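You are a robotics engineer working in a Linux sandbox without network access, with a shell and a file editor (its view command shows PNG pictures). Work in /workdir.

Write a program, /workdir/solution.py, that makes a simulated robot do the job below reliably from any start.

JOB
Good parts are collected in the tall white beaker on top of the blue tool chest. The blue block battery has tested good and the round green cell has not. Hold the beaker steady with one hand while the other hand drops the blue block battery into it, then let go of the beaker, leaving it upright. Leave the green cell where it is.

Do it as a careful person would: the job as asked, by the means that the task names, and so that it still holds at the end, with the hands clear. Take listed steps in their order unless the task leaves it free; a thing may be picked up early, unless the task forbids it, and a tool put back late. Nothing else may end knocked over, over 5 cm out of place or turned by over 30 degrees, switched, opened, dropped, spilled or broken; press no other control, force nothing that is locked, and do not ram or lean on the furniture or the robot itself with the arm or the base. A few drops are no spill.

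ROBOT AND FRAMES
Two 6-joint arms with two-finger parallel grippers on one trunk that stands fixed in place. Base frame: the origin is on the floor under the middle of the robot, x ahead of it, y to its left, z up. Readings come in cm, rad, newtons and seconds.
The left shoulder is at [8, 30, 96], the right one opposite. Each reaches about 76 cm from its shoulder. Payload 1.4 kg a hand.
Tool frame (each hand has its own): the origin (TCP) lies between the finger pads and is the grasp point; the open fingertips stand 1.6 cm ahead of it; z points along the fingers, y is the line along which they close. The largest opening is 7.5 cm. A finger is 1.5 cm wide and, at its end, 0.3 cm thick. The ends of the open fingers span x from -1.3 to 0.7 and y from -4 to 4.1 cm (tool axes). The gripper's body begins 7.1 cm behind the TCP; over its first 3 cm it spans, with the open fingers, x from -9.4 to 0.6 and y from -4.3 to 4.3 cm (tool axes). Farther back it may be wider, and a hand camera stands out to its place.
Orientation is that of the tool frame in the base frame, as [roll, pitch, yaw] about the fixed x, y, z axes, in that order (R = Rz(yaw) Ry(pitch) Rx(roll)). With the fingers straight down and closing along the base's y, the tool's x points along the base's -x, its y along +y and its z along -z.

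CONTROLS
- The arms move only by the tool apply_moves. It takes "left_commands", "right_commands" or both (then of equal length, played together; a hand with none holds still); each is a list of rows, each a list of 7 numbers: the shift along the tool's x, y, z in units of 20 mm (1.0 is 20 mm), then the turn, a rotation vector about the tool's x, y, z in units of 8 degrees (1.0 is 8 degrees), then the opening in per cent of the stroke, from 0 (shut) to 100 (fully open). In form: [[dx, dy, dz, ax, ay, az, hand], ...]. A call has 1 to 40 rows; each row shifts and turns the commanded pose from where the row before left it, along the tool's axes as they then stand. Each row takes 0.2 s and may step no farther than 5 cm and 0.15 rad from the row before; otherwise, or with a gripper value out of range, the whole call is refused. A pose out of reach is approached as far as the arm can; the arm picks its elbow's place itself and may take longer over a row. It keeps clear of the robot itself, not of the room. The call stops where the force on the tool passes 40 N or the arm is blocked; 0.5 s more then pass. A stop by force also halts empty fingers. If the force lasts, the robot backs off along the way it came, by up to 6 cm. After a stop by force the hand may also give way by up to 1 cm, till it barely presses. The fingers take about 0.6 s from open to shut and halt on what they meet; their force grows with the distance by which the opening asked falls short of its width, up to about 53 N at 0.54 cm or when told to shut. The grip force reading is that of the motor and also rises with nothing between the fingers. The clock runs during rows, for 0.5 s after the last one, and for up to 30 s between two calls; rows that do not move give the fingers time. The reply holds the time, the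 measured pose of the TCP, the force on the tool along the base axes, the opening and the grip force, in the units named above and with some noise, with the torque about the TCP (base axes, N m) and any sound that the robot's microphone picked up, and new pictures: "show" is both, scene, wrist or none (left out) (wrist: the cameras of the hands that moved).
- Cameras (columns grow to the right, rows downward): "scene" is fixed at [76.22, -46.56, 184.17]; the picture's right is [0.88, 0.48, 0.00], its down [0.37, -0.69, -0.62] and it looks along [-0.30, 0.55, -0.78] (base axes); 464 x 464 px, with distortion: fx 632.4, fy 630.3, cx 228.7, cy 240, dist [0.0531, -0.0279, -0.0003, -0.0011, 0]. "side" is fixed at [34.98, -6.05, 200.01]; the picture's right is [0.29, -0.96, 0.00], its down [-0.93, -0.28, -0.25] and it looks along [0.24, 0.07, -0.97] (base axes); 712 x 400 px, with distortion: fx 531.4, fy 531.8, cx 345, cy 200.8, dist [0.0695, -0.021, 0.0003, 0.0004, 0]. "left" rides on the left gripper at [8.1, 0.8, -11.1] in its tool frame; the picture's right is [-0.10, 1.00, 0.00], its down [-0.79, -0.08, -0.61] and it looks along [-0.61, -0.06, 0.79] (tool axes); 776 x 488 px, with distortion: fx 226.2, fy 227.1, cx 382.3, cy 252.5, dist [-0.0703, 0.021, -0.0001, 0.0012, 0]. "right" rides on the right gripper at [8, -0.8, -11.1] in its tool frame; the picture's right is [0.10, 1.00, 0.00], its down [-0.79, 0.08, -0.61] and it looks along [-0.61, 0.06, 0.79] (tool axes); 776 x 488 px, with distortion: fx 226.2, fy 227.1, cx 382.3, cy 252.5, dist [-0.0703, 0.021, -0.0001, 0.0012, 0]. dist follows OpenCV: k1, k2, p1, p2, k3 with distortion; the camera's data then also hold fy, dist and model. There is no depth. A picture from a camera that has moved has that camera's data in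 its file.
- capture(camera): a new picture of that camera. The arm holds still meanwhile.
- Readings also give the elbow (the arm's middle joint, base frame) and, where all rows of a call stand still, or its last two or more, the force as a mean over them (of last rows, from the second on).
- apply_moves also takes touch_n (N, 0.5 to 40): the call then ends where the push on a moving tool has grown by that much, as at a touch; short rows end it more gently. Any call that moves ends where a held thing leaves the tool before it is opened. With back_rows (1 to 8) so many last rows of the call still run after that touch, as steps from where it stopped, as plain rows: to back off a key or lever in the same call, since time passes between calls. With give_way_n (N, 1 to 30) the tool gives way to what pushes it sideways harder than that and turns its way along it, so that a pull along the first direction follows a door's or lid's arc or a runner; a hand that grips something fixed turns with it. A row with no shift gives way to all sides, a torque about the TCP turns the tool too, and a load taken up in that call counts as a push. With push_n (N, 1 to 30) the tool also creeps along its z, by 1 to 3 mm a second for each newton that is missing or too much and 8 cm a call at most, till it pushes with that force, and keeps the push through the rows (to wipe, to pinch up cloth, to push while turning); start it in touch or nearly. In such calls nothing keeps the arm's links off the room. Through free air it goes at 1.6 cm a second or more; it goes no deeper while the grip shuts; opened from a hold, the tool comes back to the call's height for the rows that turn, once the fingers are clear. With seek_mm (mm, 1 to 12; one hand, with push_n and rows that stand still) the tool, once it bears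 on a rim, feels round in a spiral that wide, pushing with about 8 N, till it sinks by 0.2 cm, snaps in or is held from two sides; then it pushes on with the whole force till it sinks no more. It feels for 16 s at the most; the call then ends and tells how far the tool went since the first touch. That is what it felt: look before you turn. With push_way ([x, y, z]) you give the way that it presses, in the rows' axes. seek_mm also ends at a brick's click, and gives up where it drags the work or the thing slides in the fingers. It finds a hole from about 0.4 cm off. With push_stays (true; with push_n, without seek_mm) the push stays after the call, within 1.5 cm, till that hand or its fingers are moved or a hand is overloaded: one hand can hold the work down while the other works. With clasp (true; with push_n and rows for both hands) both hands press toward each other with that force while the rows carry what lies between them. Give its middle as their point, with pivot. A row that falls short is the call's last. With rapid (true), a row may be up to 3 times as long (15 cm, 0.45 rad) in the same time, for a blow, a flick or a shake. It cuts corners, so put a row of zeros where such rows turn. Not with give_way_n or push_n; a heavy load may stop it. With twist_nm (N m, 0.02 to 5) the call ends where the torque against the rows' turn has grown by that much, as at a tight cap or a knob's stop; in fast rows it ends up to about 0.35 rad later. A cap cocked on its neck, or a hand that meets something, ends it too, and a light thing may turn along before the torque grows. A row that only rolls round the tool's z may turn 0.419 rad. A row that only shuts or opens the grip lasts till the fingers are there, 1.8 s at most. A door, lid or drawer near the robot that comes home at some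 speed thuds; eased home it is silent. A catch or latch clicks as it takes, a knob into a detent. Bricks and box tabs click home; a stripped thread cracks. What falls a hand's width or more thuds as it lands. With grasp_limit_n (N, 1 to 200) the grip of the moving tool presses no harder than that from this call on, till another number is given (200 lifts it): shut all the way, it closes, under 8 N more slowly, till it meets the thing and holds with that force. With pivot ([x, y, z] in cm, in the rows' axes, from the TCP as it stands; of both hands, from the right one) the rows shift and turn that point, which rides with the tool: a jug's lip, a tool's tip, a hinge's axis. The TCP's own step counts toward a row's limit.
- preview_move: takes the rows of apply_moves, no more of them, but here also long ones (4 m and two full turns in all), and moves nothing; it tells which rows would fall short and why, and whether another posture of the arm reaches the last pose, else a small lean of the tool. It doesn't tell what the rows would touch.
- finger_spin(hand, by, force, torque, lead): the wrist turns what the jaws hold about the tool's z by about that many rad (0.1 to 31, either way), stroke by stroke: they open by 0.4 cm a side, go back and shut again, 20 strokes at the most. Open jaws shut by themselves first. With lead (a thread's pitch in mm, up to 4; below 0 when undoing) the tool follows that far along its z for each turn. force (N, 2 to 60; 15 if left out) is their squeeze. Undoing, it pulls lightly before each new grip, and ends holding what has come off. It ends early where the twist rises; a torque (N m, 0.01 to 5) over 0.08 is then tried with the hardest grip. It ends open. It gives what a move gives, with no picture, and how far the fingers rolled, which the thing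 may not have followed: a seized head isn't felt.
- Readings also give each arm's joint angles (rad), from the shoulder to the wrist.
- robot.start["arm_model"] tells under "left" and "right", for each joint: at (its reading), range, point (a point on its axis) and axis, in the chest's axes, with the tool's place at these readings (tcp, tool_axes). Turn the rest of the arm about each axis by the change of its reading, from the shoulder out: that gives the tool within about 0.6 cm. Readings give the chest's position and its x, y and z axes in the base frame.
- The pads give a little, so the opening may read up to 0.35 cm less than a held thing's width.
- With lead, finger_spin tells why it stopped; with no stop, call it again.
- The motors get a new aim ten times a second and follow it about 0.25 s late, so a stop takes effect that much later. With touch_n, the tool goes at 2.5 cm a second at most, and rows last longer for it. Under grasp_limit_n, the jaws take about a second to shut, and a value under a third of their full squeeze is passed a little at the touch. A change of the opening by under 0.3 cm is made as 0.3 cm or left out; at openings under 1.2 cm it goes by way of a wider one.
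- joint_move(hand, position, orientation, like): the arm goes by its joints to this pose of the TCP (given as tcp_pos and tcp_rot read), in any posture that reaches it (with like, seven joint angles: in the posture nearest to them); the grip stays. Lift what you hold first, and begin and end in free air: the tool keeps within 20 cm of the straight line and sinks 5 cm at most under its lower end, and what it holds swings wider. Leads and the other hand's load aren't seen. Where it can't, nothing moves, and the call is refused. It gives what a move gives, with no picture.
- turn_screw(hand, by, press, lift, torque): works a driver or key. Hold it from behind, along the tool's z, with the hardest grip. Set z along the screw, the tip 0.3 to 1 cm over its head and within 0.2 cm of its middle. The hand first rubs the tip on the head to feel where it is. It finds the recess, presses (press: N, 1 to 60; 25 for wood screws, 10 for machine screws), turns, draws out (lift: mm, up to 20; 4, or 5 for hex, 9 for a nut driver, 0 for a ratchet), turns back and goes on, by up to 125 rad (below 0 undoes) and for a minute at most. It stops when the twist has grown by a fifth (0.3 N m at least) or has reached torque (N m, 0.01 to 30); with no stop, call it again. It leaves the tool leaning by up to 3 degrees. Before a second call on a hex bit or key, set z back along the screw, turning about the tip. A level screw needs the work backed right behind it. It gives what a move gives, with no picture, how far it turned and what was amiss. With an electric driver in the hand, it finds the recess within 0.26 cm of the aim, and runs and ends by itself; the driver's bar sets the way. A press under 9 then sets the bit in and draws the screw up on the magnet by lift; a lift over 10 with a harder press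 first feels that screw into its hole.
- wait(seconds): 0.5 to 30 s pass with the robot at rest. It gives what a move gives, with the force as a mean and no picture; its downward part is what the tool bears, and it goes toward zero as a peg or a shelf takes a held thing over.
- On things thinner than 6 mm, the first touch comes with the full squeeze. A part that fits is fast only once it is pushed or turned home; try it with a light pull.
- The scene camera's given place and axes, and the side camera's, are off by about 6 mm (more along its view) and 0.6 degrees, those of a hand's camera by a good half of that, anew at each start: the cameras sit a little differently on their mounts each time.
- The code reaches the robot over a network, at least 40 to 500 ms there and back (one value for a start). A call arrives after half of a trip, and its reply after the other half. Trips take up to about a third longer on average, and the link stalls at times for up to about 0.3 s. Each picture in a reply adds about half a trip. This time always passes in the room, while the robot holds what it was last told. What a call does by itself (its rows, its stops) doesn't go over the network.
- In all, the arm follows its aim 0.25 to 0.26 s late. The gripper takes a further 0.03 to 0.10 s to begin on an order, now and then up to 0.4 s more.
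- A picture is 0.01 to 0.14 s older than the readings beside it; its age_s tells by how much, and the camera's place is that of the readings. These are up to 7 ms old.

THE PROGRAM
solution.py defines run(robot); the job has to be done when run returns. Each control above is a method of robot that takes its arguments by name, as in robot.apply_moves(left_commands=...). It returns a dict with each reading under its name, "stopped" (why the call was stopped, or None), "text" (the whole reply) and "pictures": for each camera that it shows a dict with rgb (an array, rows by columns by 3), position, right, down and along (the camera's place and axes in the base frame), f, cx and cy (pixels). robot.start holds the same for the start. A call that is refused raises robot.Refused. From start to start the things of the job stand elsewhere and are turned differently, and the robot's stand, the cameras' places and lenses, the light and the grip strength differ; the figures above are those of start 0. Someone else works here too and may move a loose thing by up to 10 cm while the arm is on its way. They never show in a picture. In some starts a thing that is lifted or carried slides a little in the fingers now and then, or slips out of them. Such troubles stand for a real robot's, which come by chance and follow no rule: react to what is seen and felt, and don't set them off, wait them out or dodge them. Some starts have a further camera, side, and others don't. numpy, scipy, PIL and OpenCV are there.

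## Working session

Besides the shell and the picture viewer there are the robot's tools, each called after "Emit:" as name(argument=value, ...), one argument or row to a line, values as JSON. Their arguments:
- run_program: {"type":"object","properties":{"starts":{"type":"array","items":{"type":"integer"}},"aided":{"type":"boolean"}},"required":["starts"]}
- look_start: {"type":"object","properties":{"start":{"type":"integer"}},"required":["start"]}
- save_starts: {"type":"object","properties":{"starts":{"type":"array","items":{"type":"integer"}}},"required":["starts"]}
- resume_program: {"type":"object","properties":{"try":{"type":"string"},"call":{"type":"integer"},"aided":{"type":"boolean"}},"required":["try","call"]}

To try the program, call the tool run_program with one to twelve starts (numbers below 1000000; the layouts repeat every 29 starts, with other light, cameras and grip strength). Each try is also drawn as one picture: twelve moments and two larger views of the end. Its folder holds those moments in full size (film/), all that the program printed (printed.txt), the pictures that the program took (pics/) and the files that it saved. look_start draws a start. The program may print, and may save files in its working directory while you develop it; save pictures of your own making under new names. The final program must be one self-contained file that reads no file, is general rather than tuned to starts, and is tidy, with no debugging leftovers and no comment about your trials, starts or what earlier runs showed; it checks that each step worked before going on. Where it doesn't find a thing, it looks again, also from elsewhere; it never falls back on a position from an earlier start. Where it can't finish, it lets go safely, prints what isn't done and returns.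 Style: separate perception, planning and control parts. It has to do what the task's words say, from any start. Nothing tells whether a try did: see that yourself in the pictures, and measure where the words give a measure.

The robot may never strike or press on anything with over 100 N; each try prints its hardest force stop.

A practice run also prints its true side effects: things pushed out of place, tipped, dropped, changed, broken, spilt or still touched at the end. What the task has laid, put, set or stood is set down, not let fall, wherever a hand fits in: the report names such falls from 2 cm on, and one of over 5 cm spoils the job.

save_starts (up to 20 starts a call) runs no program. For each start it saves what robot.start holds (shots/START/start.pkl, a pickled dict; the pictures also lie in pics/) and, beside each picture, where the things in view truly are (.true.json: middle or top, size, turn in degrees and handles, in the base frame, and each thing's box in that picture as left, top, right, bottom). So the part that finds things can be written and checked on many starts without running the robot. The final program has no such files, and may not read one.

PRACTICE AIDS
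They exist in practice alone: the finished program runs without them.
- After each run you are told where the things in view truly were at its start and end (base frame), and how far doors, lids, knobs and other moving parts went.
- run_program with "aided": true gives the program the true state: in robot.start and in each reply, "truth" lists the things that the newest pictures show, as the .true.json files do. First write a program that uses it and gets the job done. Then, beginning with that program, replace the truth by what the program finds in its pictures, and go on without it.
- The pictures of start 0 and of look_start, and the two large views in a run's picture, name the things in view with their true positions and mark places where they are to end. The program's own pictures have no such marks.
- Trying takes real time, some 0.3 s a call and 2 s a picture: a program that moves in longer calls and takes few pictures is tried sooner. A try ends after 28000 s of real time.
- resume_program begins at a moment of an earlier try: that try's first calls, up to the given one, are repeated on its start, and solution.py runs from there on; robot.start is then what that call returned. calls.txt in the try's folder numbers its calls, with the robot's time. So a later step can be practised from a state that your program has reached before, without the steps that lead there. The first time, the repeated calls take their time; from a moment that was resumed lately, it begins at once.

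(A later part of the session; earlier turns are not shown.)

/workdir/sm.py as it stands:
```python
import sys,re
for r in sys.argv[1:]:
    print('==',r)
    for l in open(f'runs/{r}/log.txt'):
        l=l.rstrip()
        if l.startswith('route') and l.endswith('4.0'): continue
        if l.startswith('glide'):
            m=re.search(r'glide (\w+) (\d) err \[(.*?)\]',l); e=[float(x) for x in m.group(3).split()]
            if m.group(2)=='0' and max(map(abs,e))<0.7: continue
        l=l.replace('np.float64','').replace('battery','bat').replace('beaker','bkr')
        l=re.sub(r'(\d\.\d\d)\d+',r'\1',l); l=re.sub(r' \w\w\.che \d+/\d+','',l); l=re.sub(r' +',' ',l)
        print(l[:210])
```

```bash
cd /workdir; ls; ls runs | tail -15; python3 sm.py 023_start235 023_start241 023_start206 2>&1 | tail -80; grep -l "EARLY LANDING" runs/023*/* 2>/dev/null; grep -l "out of reach" runs/023*/*.txt 2>/dev/null
```

```text
__pycache__
build.sh
dev
dry.py
dump.py
ed.py
ev.py
final.py
kin_check.py
lib.py
mont.py
mp.py
old
pics
ref.py
rp.py
runs
shots
slide.py
slide2.py
sm.py
solution.py
start0
t1.py
t10.py
t11.py
t12.py
t13.py
t14.py
t15.py
t16.py
t17.py
t18.py
t19.py
t2.py
t20.py
t21.py
t3.py
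t4.py
t5.py
t6.py
t7.py
t8.py
t9.py
turn.py
util.py
v
021_start206
021_start213
022_start0
023_start206
023_start213
023_start218
023_start219
023_start229
023_start230
023_start231
023_start235
023_start237
023_start241
023_start242
023_start244
t=140 look right bkr seen batbeache: bea [ 64.12 -17.23] bat [58.57 -4.42] 73 4.45 sc.bea 25/30 sc.bat 31/32 si.bea 61/63 si.bat 32/32 ri.bea 31/41 ri.bat 14/15 TRUE bat [58.9, -4.0, 98.4] y74 t0 bkr [64.7, -16
held plan ((3.52), array([0., 0., 0.]))
t=147 look left bat seen batbeache: bea [ 64.08 -17.11] bat [58.58 -4.23] 71 4.45 sc.bea 25/30 sc.bat 25/26 si.bea 59/62 si.bat 0/0 le.bea 38/44 le.bat 32/32 TRUE bat [58.9, -4.0, 98.4] y74 t0 bkr [64.7, -16.8,
t=153 look left bat seen batbeache: bea [ 64.04 -17.04] bat [58.52 -4.17] 71 4.45 sc.bea 22/30 sc.bat 16/18 si.bea 61/64 si.bat 3/6 le.bea 32/41 le.bat 32/32 TRUE bat [58.9, -4.0, 98.4] y74 t0 bkr [64.7, -16.8,
bat width 2.59 tilt 59.99 cost 0.27
glide left 0 err [-0.09 0.03 -0.82] trim [ 0.08 0.1 -0.11] [0.5, -0.2, -2.6]
t=168 look left bkr seen beache: bea [ 64.15 -17.09] sc.bea 24/29 si.bea 43/46 TRUE bat [59.7, -10.4, 118.5] y36 t38 bkr [64.8, -16.8, 102.6] y-173 t2
t=173 look left bkr seen beache: bea [ 64.1 -17.16] sc.bea 15/23 si.bea 24/25 le.bea 20/20 TRUE bat [63.4, -14.9, 114.5] y37 t38 bkr [64.8, -16.8, 102.6] y-173 t2
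t=178 look left bkr seen beache: bea [ 64.14 -17.13] sc.bea 14/18 si.bea 32/34 le.bea 27/30 TRUE bat [63.8, -15.4, 110.7] y37 t38 bkr [64.8, -16.8, 102.6] y-173 t2
room in mouth 1.23 cost 2.99 tilt 99.0
t=183 heard: thud
t=202 look all seen beache: bea [ 64.28 -17.21] sc.bea 69/70 si.bea 62/63 le.bea 63/66 ri.bea 54/57 TRUE bkr [64.9, -16.9, 102.5] y-173 t0
Done: the bat is in the bkr, which stands upright and free.
== 023_start241
t=15 look all seen batbeache: bea [ 64.53 -11.45] bat [ 61.39 -27.21] 8 4.45 sc.bea 70/70 sc.bat 23/23 si.bea 69/70 si.bat 16/16 le.bea 58/63 le.bat 14/19 ri.bea 54/60 ri.bat 18/20 TRUE bat [61.4, -27.2, 98.4] 
('right', (9.22), 'relay', array([62.12, 0.37, -0.03]), 'shift', array([0., 0., 0.]))
t=31 look right bat seen batbeache: bea [ 64.55 -11.46] bat [ 61.35 -27.32] 8 4.45 sc.bea 68/70 sc.bat 0/0 si.bea 69/70 si.bat 15/15 ri.bea 42/49 ri.bat 20/23 TRUE bat [61.4, -27.2, 98.4] y4 t0 bkr [64.4, -11.4
t=37 look right bat seen batbeache: bea [ 64.55 -11.47] bat [ 61.33 -27.37] 8 4.45 sc.bea 68/70 sc.bat 0/0 si.bea 69/70 si.bat 11/13 ri.bea 29/47 ri.bat 23/23 TRUE bat [61.4, -27.2, 98.4] y4 t0 bkr [64.4, -11.4
bat width 1.68 tilt 59.99 cost 0.00
t=61 look right chest seen beache: bea [ 64.65 -11.43] sc.bea 69/70 si.bea 69/70 ri.bea 38/43 TRUE bat [60.9, 0.7, 101.2] y-2 t0 bkr [64.4, -11.4, 102.5] y6 t0
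glide right 0 err [0.12 0.19 0.75] trim [0.3 0.1 0.25] [3.6, 2.7, 1.1]
EARLY LANDING 1.49
t=82 look all seen batbeache: bea [ 64.67 -11.45] bat [59.74 0.07] 179 4.45 sc.bea 70/70 sc.bat 13/18 si.bea 69/70 si.bat 17/17 le.bea 60/63 le.bat 11/21 ri.bea 55/60 ri.bat 8/21 TRUE bat [58.6, 0.6, 98.3] y0 t
('right', (4.84), 'relay', None, 'shift', array([0., 0., 0.]))
t=102 look right bkr seen batbeache: bea [ 64.67 -11.44] bat [59.77 0.07] 179 4.45 sc.bea 3/3 sc.bat 11/16 si.bea 67/68 si.bat 17/17 ri.bea 51/52 ri.bat 4/12 TRUE bat [58.6, 0.6, 98.3] y0 t90 bkr [64.4, -11.4, 
t=112 look right bkr seen batbeache: bea [ 64.69 -11.42] bat [59.74 0.05] 180 4.45 sc.bea 9/10 sc.bat 13/17 si.bea 56/57 si.bat 17/17 ri.bea 37/39 ri.bat 8/18 TRUE bat [58.6, 0.6, 98.3] y0 t90 bkr [64.4, -11.4,
glide right 0 err [ 0.1 -0.08 0.72] trim [ 0.09 -0.02 0.34] [-1.1, -0.6, 1.0]
t=119 look right bkr seen batbeache: bea [ 64.67 -11.42] bat [59.72 0.06] 180 4.45 sc.bea 19/19 sc.bat 13/17 si.bea 52/53 si.bat 17/17 ri.bea 38/40 ri.bat 7/17 TRUE bat [58.6, 0.6, 98.3] y0 t90 bkr [64.4, -11.4
pinch width 0.91 26.9 expected 0.86 tilt 63.0
t=129 look right bkr seen batbeache: bea [ 64.48 -11.57] bat [59.71 0.07] 180 4.45 sc.bea 18/19 sc.bat 13/17 si.bea 43/44 si.bat 17/17 ri.bea 37/39 ri.bat 6/18 TRUE bat [58.6, 0.6, 98.3] y0 t90 bkr [64.2, -11.6
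held plan ((2.43), array([0., 0., 0.]))
t=143 look left bat seen batbeache: bea [ 64.54 -11.6 ] bat [59.83 0.05] 180 4.45 sc.bea 18/19 sc.bat 12/14 si.bea 43/44 si.bat 14/16 le.bea 36/45 le.bat 4/23 TRUE bat [58.6, 0.6, 98.3] y0 t90 bkr [64.3, -11.5,
t=154 look left bat seen batbeache: bea [ 64.53 -11.58] bat [59.98 0.22] 160 4.45 sc.bea 18/19 sc.bat 9/15 si.bea 43/44 si.bat 22/22 le.bea 26/33 le.bat 6/20 TRUE bat [58.6, 0.6, 98.3] y0 t90 bkr [64.3, -11.5, 
t=164 look left bat seen batbeache: bea [ 64.54 -11.54] bat [59.95 0.21] 160 4.45 sc.bea 18/19 sc.bat 9/20 si.bea 43/44 si.bat 14/16 le.bea 31/41 le.bat 10/24 TRUE bat [58.6, 0.6, 98.3] y0 t90 bkr [64.3, -11.5,
t=174 look left bat seen batbeache: bea [ 64.55 -11.53] bat [59.88 0.13] -13 4.45 sc.bea 19/19 sc.bat 10/19 si.bea 43/44 si.bat 18/18 le.bea 16/32 le.bat 12/21 TRUE bat [58.6, 0.6, 98.3] y0 t90 bkr [64.3, -11.5
t=186 look left bat seen batbeache: bea [ 64.54 -11.52] bat [59.9 0.18] -16 4.45 sc.bea 18/19 sc.bat 10/19 si.bea 42/44 si.bat 14/17 le.bea 34/42 le.bat 12/24 TRUE bat [58.6, 0.6, 98.3] y0 t90 bkr [64.3, -11.4,
t=197 look left bat seen batbeache: bea [ 64.55 -11.49] bat [59.94 0.22] 166 4.45 sc.bea 18/19 sc.bat 10/19 si.bea 43/44 si.bat 18/18 le.bea 15/27 le.bat 12/21 TRUE bat [58.6, 0.6, 98.3] y0 t90 bkr [64.3, -11.4
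t=207 look left bat seen batbeache: bea [ 64.56 -11.47] bat [59.91 0.19] 165 4.45 sc.bea 18/19 sc.bat 10/19 si.bea 43/44 si.bat 14/17 le.bea 35/43 le.bat 13/24 TRUE bat [58.6, 0.6, 98.3] y0 t90 bkr [64.3, -11.4
Setback: the left hand can't get at the bat.
t=223 look all seen batbeache: bea [ 64.59 -11.44] bat [59.79 0.03] -1 4.45 sc.bea 18/19 sc.bat 13/18 si.bea 43/44 si.bat 17/17 le.bea 41/59 le.bat 10/21 TRUE bat [58.6, 0.6, 98.3] y0 t90 bkr [64.3, -11.4, 102.
held plan ((2.56), array([0., 0., 0.]))
t=237 look left bat seen batbeache: bea [ 64.59 -11.43] bat [59.83 0.07] -1 4.45 sc.bea 19/19 sc.bat 12/17 si.bea 44/44 si.bat 17/17 le.bea 35/46 le.bat 7/23 TRUE bat [58.6, 0.6, 98.3] y0 t90 bkr [64.4, -11.4, 
t=248 look left bat seen batbeache: bea [ 64.61 -11.43] bat [59.84 0.11] -2 4.45 sc.bea 19/19 sc.bat 10/12 si.bea 43/44 si.bat 16/17 le.bea 18/31 le.bat 5/18 TRUE bat [58.6, 0.6, 98.3] y0 t90 bkr [64.4, -11.4, 
bat width 1.67 tilt 54.99 cost 0.31
glide left 0 err [-0.16 0.06 -0.79] trim [ 0.05 0.09 -0.15] [-1.1, 0.3, -2.9]
t=270 look left bkr seen beache: bea [ 64.63 -11.39] sc.bea 19/19 si.bea 22/24 le.bea 16/31 TRUE bat [62.5, -8.9, 118.8] y142 t107 bkr [64.4, -11.3, 102.6] y11 t2
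t=276 look left bkr seen beache: bea [ 64.59 -11.34] sc.bea 14/18 si.bea 16/19 le.bea 22/22 TRUE bat [65.2, -10.6, 114.9] y145 t108 bkr [64.4, -11.3, 102.6] y11 t2
t=281 look left bkr seen beache: bea [ 64.63 -11.44] sc.bea 7/11 si.bea 16/18 le.bea 26/31 TRUE bat [65.6, -10.8, 110.6] y145 t107 bkr [64.4, -11.3, 102.6] y11 t2
room in mouth 1.66 cost 1.85 tilt 90.0
t=286 heard: thud
t=306 look all seen beache: bea [ 64.75 -11.5 ] sc.bea 68/70 si.bea 69/70 le.bea 58/64 ri.bea 55/61 TRUE bat [65.7, -11.8, 97.7] y-18 t90 bkr [64.5, -11.4, 102.5] y10 t0
Done: the bat is in the bkr, which stands upright and free.
== 023_start206
t=16 look all seen batbeache: bea [ 58.43 -15.4 ] bat [ 57.67 -24.09] 109 4.45 sc.bea 67/67 sc.bat 31/31 si.bea 57/64 si.bat 24/32 le.bea 58/64 le.bat 13/16 ri.bea 55/58 ri.bat 20/32 TRUE bat [57.6, -24.1, 98.4
('right', (9.43), 'relay', array([56.97, -3.94, 1.26]), 'shift', array([0., 0., 0.]))
t=32 look right bat seen batbeache: bea [ 58.31 -15.41] bat [ 57.45 -24.07] 108 4.45 sc.bea 67/67 sc.bat 31/31 si.bea 57/64 si.bat 27/32 ri.bea 34/44 ri.bat 26/32 TRUE bat [57.6, -24.1, 98.4] y104 t0 bkr [58.4,
t=38 look right bat seen batbeache: bea [ 58.3 -15.41] bat [ 57.41 -24.1 ] 107 4.45 sc.bea 67/67 sc.bat 31/31 si.bea 57/64 si.bat 26/32 ri.bea 18/35 ri.bat 22/23 TRUE bat [57.6, -24.1, 98.4] y104 t0 bkr [58.4, 
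bat width 2.59 tilt 65.0 cost 2.33
t=64 look right chest seen beache: bea [ 58.21 -15.54] sc.bea 66/66 si.bea 57/64 ri.bea 31/43 TRUE bat [56.6, -4.1, 100.5] y73 t11 bkr [58.4, -15.4, 102.5] y-172 t0
glide right 0 err [0.43 0.13 1.63] trim [-0.04 -0.09 -0.26] [4.3, 3.9, 3.1]
EARLY LANDING 1.42
t=87 look all seen batbeache: bea [ 58.05 -15.57] bat [58.02 -3.82] 75 4.45 sc.bea 67/67 sc.bat 29/32 si.bea 57/64 si.bat 25/32 le.bea 62/64 le.bat 32/32 ri.bea 54/57 ri.bat 31/32 TRUE bat [58.3, -3.7, 98.4] y7
('right', (2.02), 'relay', None, 'shift', array([0., 0., 0.]))
t=99 look right bkr seen batbeache: bea [ 58.05 -15.57] bat [57.97 -3.79] 78 4.45 sc.bea 67/67 sc.bat 29/32 si.bea 57/64 si.bat 32/32 ri.bea 61/65 ri.bat 0/0 TRUE bat [58.3, -3.7, 98.4] y74 t0 bkr [58.4, -15.4,
t=106 look right bkr seen batbeache: bea [ 58.04 -15.54] bat [57.97 -3.8 ] 80 4.45 sc.bea 65/65 sc.bat 29/32 si.bea 43/53 si.bat 30/32 ri.bea 55/59 ri.bat 0/0 TRUE bat [58.3, -3.7, 98.4] y74 t0 bkr [58.4, -15.4
t=113 look right bkr seen batbeache: bea [ 58.03 -15.55] bat [57.97 -3.82] 81 4.45 sc.bea 63/63 sc.bat 29/32 si.bea 34/39 si.bat 30/32 ri.bea 38/42 ri.bat 0/0 TRUE bat [58.3, -3.7, 98.4] y74 t0 bkr [58.4, -15.4
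glide right 1 err [-0.04 -0.05 0.17] trim [ 0.01 0.05 -0.43] [3.7, -0.5, 3.3]
pinch width 0.57 17.5 expected 0.67 tilt 57.0
t=125 look right bkr seen batbeache: bea [ 58.14 -15.46] bat [57.99 -3.83] 82 4.45 sc.bea 60/61 sc.bat 30/32 si.bea 30/37 si.bat 29/32 ri.bea 35/40 ri.bat 0/0 TRUE bat [58.3, -3.7, 98.4] y74 t0 bkr [58.5, -15.3
held plan ((0.94), array([0., 0., 0.]))
t=135 look left bat seen batbeache: bea [ 58.13 -15.43] bat [57.95 -3.79] 82 4.45 sc.bea 54/55 sc.bat 0/0 si.bea 30/37 si.bat 29/32 le.bea 35/45 le.bat 27/32 TRUE bat [58.3, -3.7, 98.4] y74 t0 bkr [58.5, -15.3,
t=142 look left bat seen batbeache: bea [ 58.13 -15.41] bat [57.93 -3.75] 80 4.45 sc.bea 59/59 sc.bat 10/14 si.bea 30/37 si.bat 31/32 le.bea 20/30 le.bat 19/19 TRUE bat [58.3, -3.7, 98.4] y74 t0 bkr [58.5, -15.
bat width 2.58 tilt 65.0 cost 0.32
glide left 0 err [-0.17 0.18 -0.71] trim [ 0.06 0.17 -0.09] [0.4, 0.4, -2.5]
t=162 look left bkr seen beache: bea [ 58.12 -15.38] sc.bea 32/32 si.bea 29/37 le.bea 30/39 TRUE bat [56.4, -12.0, 115.7] y35 t20 bkr [58.5, -15.3, 102.6] y-174 t1
t=169 look left bkr seen beache: bea [ 58.13 -15.39] sc.bea 30/31 si.bea 30/34 le.bea 28/28 TRUE bat [58.2, -14.6, 111.4] y34 t20 bkr [58.5, -15.3, 102.6] y-174 t1
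t=175 look left bkr seen beache: bea [ 58.16 -15.42] sc.bea 30/30 si.bea 30/34 le.bea 34/36 TRUE bat [58.7, -15.3, 107.4] y34 t20 bkr [58.5, -15.2, 102.6] y-174 t1
room in mouth 2.17 cost 0.59 tilt 81.0
t=200 look all seen beache: bea [ 58.12 -15.4 ] sc.bea 67/67 si.bea 58/65 le.bea 63/64 ri.bea 56/58 TRUE bat [58.9, -16.0, 98.8] y34 t0 bkr [58.5, -15.3, 102.5] y-174 t0
Done: the bat is in the bkr, which stands upright and free.
runs/023_start206/log.txt
runs/023_start206/solution.py
runs/023_start213/solution.py
runs/023_start218/log.txt
runs/023_start218/solution.py
runs/023_start219/solution.py
runs/023_start229/solution.py
runs/023_start230/log.txt
runs/023_start230/solution.py
runs/023_start231/solution.py
runs/023_start235/solution.py
runs/023_start237/solution.py
runs/023_start241/log.txt
runs/023_start241/solution.py
runs/023_start242/solution.py
runs/023_start244/solution.py
```

```bash
cd /workdir; ls runs/023_start241 runs/023_start241/film; grep -n "EARLY" -B6 -A3 runs/023_start241/log.txt | cut -c1-400; grep -n "def touch_down" -A45 dev/p4_control.py
```

```text
runs/023_start241:
calls.txt
film
film.png
log.pkl
log.txt
pics
printed.txt
solution.py

runs/023_start241/film:
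00_0s.png
01_31s.png
02_44s.png
03_80s.png
04_113s.png
05_126s.png
06_154s.png
07_174s.png
08_197s.png
09_237s.png
10_276s.png
11_308s.png
10-battery width 1.68 tilt 59.99999999999999 cost 0.0023772688138942303
11-glide right 0 err [-0.08 -0.07 -0.49] trim [0.11 0.13 0.  ] [0.9, 0.4, -2.9]
12-route right 3 4.0
13-t=61 look right chest seen beache: bea [ 64.65 -11.43] sc.che 67/85 sc.bea 69/70 si.che 89/94 si.bea 69/70 ri.che 36/65 ri.bea 38/43 TRUE battery [60.9, 0.7, 101.2] y-2 t0  beaker [64.4, -11.4, 102.5] y6 t0
14-glide right 0 err [-0.33  0.03 -0.02] trim [0.13 0.14 0.3 ] [-7.2, -3.3, -1.5]
15-glide right 0 err [0.12 0.19 0.75] trim [0.3  0.1  0.25] [3.6, 2.7, 1.1]
16:EARLY LANDING 1.4974963874656027
17-glide right 0 err [-0.29  0.17 -0.04] trim [0.13 0.14 0.3 ] [-5.8, -6.0, -2.9]
18-glide right 0 err [ 0.22  0.05 -0.22] trim [0.28 0.01 0.26] [1.4, 1.1, -1.9]
19-route right 2 4.0
122:    def touch_down(self, position, axes):
123-        """Lowers a load to a pose in short steps, and less far where it has slid in the fingers and lands early."""
124-        trim, top = self.trim, self.arm.pose(self.goal)[0][2] - position[2]
125-        for height in np.linspace(top, -0.2, 1 + max(round(top), 1))[1:]:
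126-            before = self.pose()[0]
127-            self.glide(position + height * UP, axes, speed=2.5)
128-            if self.pose()[0][2] > before[2] - 0.25:
129-                break
130-        if self.pose()[0][2] > position[2] + 0.4:
131-            debug('EARLY LANDING', self.pose()[0][2] - position[2])
132-            self.trim = trim
133-            self.glide(self.pose()[0] - 0.3 * UP, axes, speed=2.5)
134-
135-    def set_opening(self, opening):
136-        self.opening = opening
137-        self.send(np.zeros((4, 6)))
138-
139-    def grip(self, force):
140-        self.opening = 0.0
141-        self.send(np.zeros((5, 6)), grasp_limit_n=force)
142-
143-
144-class Job:
145-    """The steps of the job, each checked before the next."""
146-    ROUNDS = 14
147-    BEAKER_PLAY = 2.5                                       # how far from its place the beaker may be left
148-    RIM_FORCE, BATTERY_FORCE = 18.0, 40.0
149-    RIM_WIDTH, BATTERY_WIDTH = (0.12, 1.2), (1.2, 5.3)      # what the opening reads when they are held
150-
151-    def __init__(self, robot):
152-        self.link = Link(robot)
153-        self.hands = {side: Hand(self.link, side) for side in SIDES}
154-        self.scene = Scene({side: hand.arm for side, hand in self.hands.items()})
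155-        self.fixed_cameras = [name for name in ("scene", "side") if name in robot.start["pictures"]]
156-        self.holder = self.carrier = None       # the hands on the beaker and on the battery
157-        self.pick = self.carried = None         # the stance that the battery was taken in, and the battery then
158-        self.mover = self.taken_at = None       # the hand that moved the beaker, and its place when last taken
159-        self.earlier_shift = np.zeros(3)        # how far it was moved before that
160-        self.attempt = None                     # the arm and the stance that are being tried
161-        self.dropped = False
162-
163-    # ---- looking
164-
165-    def views(self, names):
166-        pictures = {name: self.link.call("capture", camera=name)["pictures"][name] for name in names}
167-        postures = {side: (hand.joints, hand.width) for side, hand in self.hands.items()}
```

```bash
cd /workdir; for s in 218 230 206; do echo == $s; grep -n "EARLY" -B3 -A2 runs/023_start$s/log.txt | cut -c1-330; done; cat runs/023_start241/calls.txt | head -60
```

```text
== 218
45-glide left 0 err [-0.32 -0.04 -0.82] trim [ 0.09 -0.06  0.  ] [-4.7, 1.1, -4.5]
46-glide left 0 err [-0.04 -0.1  -0.57] trim [ 0.27 -0.02  0.49] [-5.0, -0.8, -4.9]
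47-glide left 0 err [ 0.14 -0.03  0.03] trim [0.24 0.04 0.74] [2.5, 0.0, 0.5]
48:EARLY LANDING 0.7782329871071454
49-glide left 0 err [ 0.07 -0.16 -0.16] trim [0.24 0.04 0.74] [0.6, -0.5, 0.6]
50-t=169 look left beaker seen beache: bea [59.76 29.68] sc.che 23/29 sc.bea 28/35 si.che 55/58 si.bea 29/29 le.che 0/22 le.bea 37/41 TRUE battery [60.0, 29.8, 99.2] y-132 t1  beaker [59.3, 29.7, 102.9] y145 t1
== 230
38-glide left 0 err [-0.16 -0.11 -0.92] trim [ 0.1  -0.09 -0.14] [-3.7, -0.8, -5.2]
39-glide left 0 err [-0.14 -0.11 -0.19] trim [ 0.18 -0.    0.44] [-5.0, -2.4, -4.8]
40-glide left 0 err [0.05 0.02 0.06] trim [0.23 0.06 0.47] [4.7, 2.2, 2.3]
41:EARLY LANDING 0.7814817027942667
42-glide left 0 err [0.06 0.02 0.05] trim [0.23 0.06 0.47] [6.1, 1.0, 2.1]
43-t=124 look left beaker seen beache: bea [50.56 36.25] sc.che 49/53 sc.bea 30/32 si.che 51/57 si.bea 28/32 le.che 10/31 le.bea 50/63 TRUE battery [49.2, 35.6, 99.4] y-31 t29  beaker [50.6, 36.9, 103.0] y132 t2
== 206
14-glide right 0 err [-0.01 -0.13  0.35] trim [0.1  0.   0.25] [-0.4, -0.9, 0.6]
15-glide right 0 err [0.17 0.25 0.41] trim [ 0.08  0.08 -0.01] [1.0, 0.4, 2.3]
16-glide right 0 err [0.43 0.13 1.63] trim [-0.04 -0.09 -0.26] [4.3, 3.9, 3.1]
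17:EARLY LANDING 1.4271995948664653
18-glide right 0 err [ 0.01 -0.05  0.18] trim [0.1  0.   0.25] [-5.0, -4.1, -1.2]
19-glide right 0 err [0.15 0.02 0.06] trim [0.07 0.03 0.09] [2.5, 0.9, -0.3]
1 0.2 s capture
2 0.5 s capture
3 11.1 s apply_moves
4 15.4 s apply_moves
5 15.6 s capture
6 15.9 s capture
7 16.3 s capture
8 16.6 s capture
9 31.2 s apply_moves
10 31.4 s capture
11 31.8 s capture
12 32.1 s capture
13 37.4 s apply_moves
14 37.6 s capture
15 37.9 s capture
16 38.2 s capture
17 44.2 s apply_moves
18 46.7 s apply_moves
19 49.0 s apply_moves
20 55.8 s apply_moves
21 61.4 s apply_moves
22 61.6 s capture
23 61.9 s capture
24 62.2 s capture
25 66.3 s apply_moves
26 68.1 s apply_moves
27 69.6 s apply_moves
28 72.2 s apply_moves
29 74.5 s apply_moves
30 80.2 s apply_moves
31 82.3 s apply_moves
32 82.5 s capture
33 82.8 s capture
34 83.1 s capture
35 83.5 s capture
36 102.2 s apply_moves
37 102.4 s capture
38 102.7 s capture
39 103.0 s capture
40 112.5 s apply_moves
41 112.7 s capture
42 113.0 s capture
43 113.4 s capture
44 118.9 s apply_moves
45 119.1 s capture
46 119.5 s capture
47 119.8 s capture
48 126.2 s apply_moves
49 129.1 s apply_moves
50 129.3 s capture
51 129.7 s capture
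52 130.0 s capture
53 143.2 s apply_moves
54 143.4 s capture
55 143.8 s capture
56 144.1 s capture
57 154.3 s apply_moves
58 154.5 s capture
59 154.8 s capture
60 155.1 s capture
```

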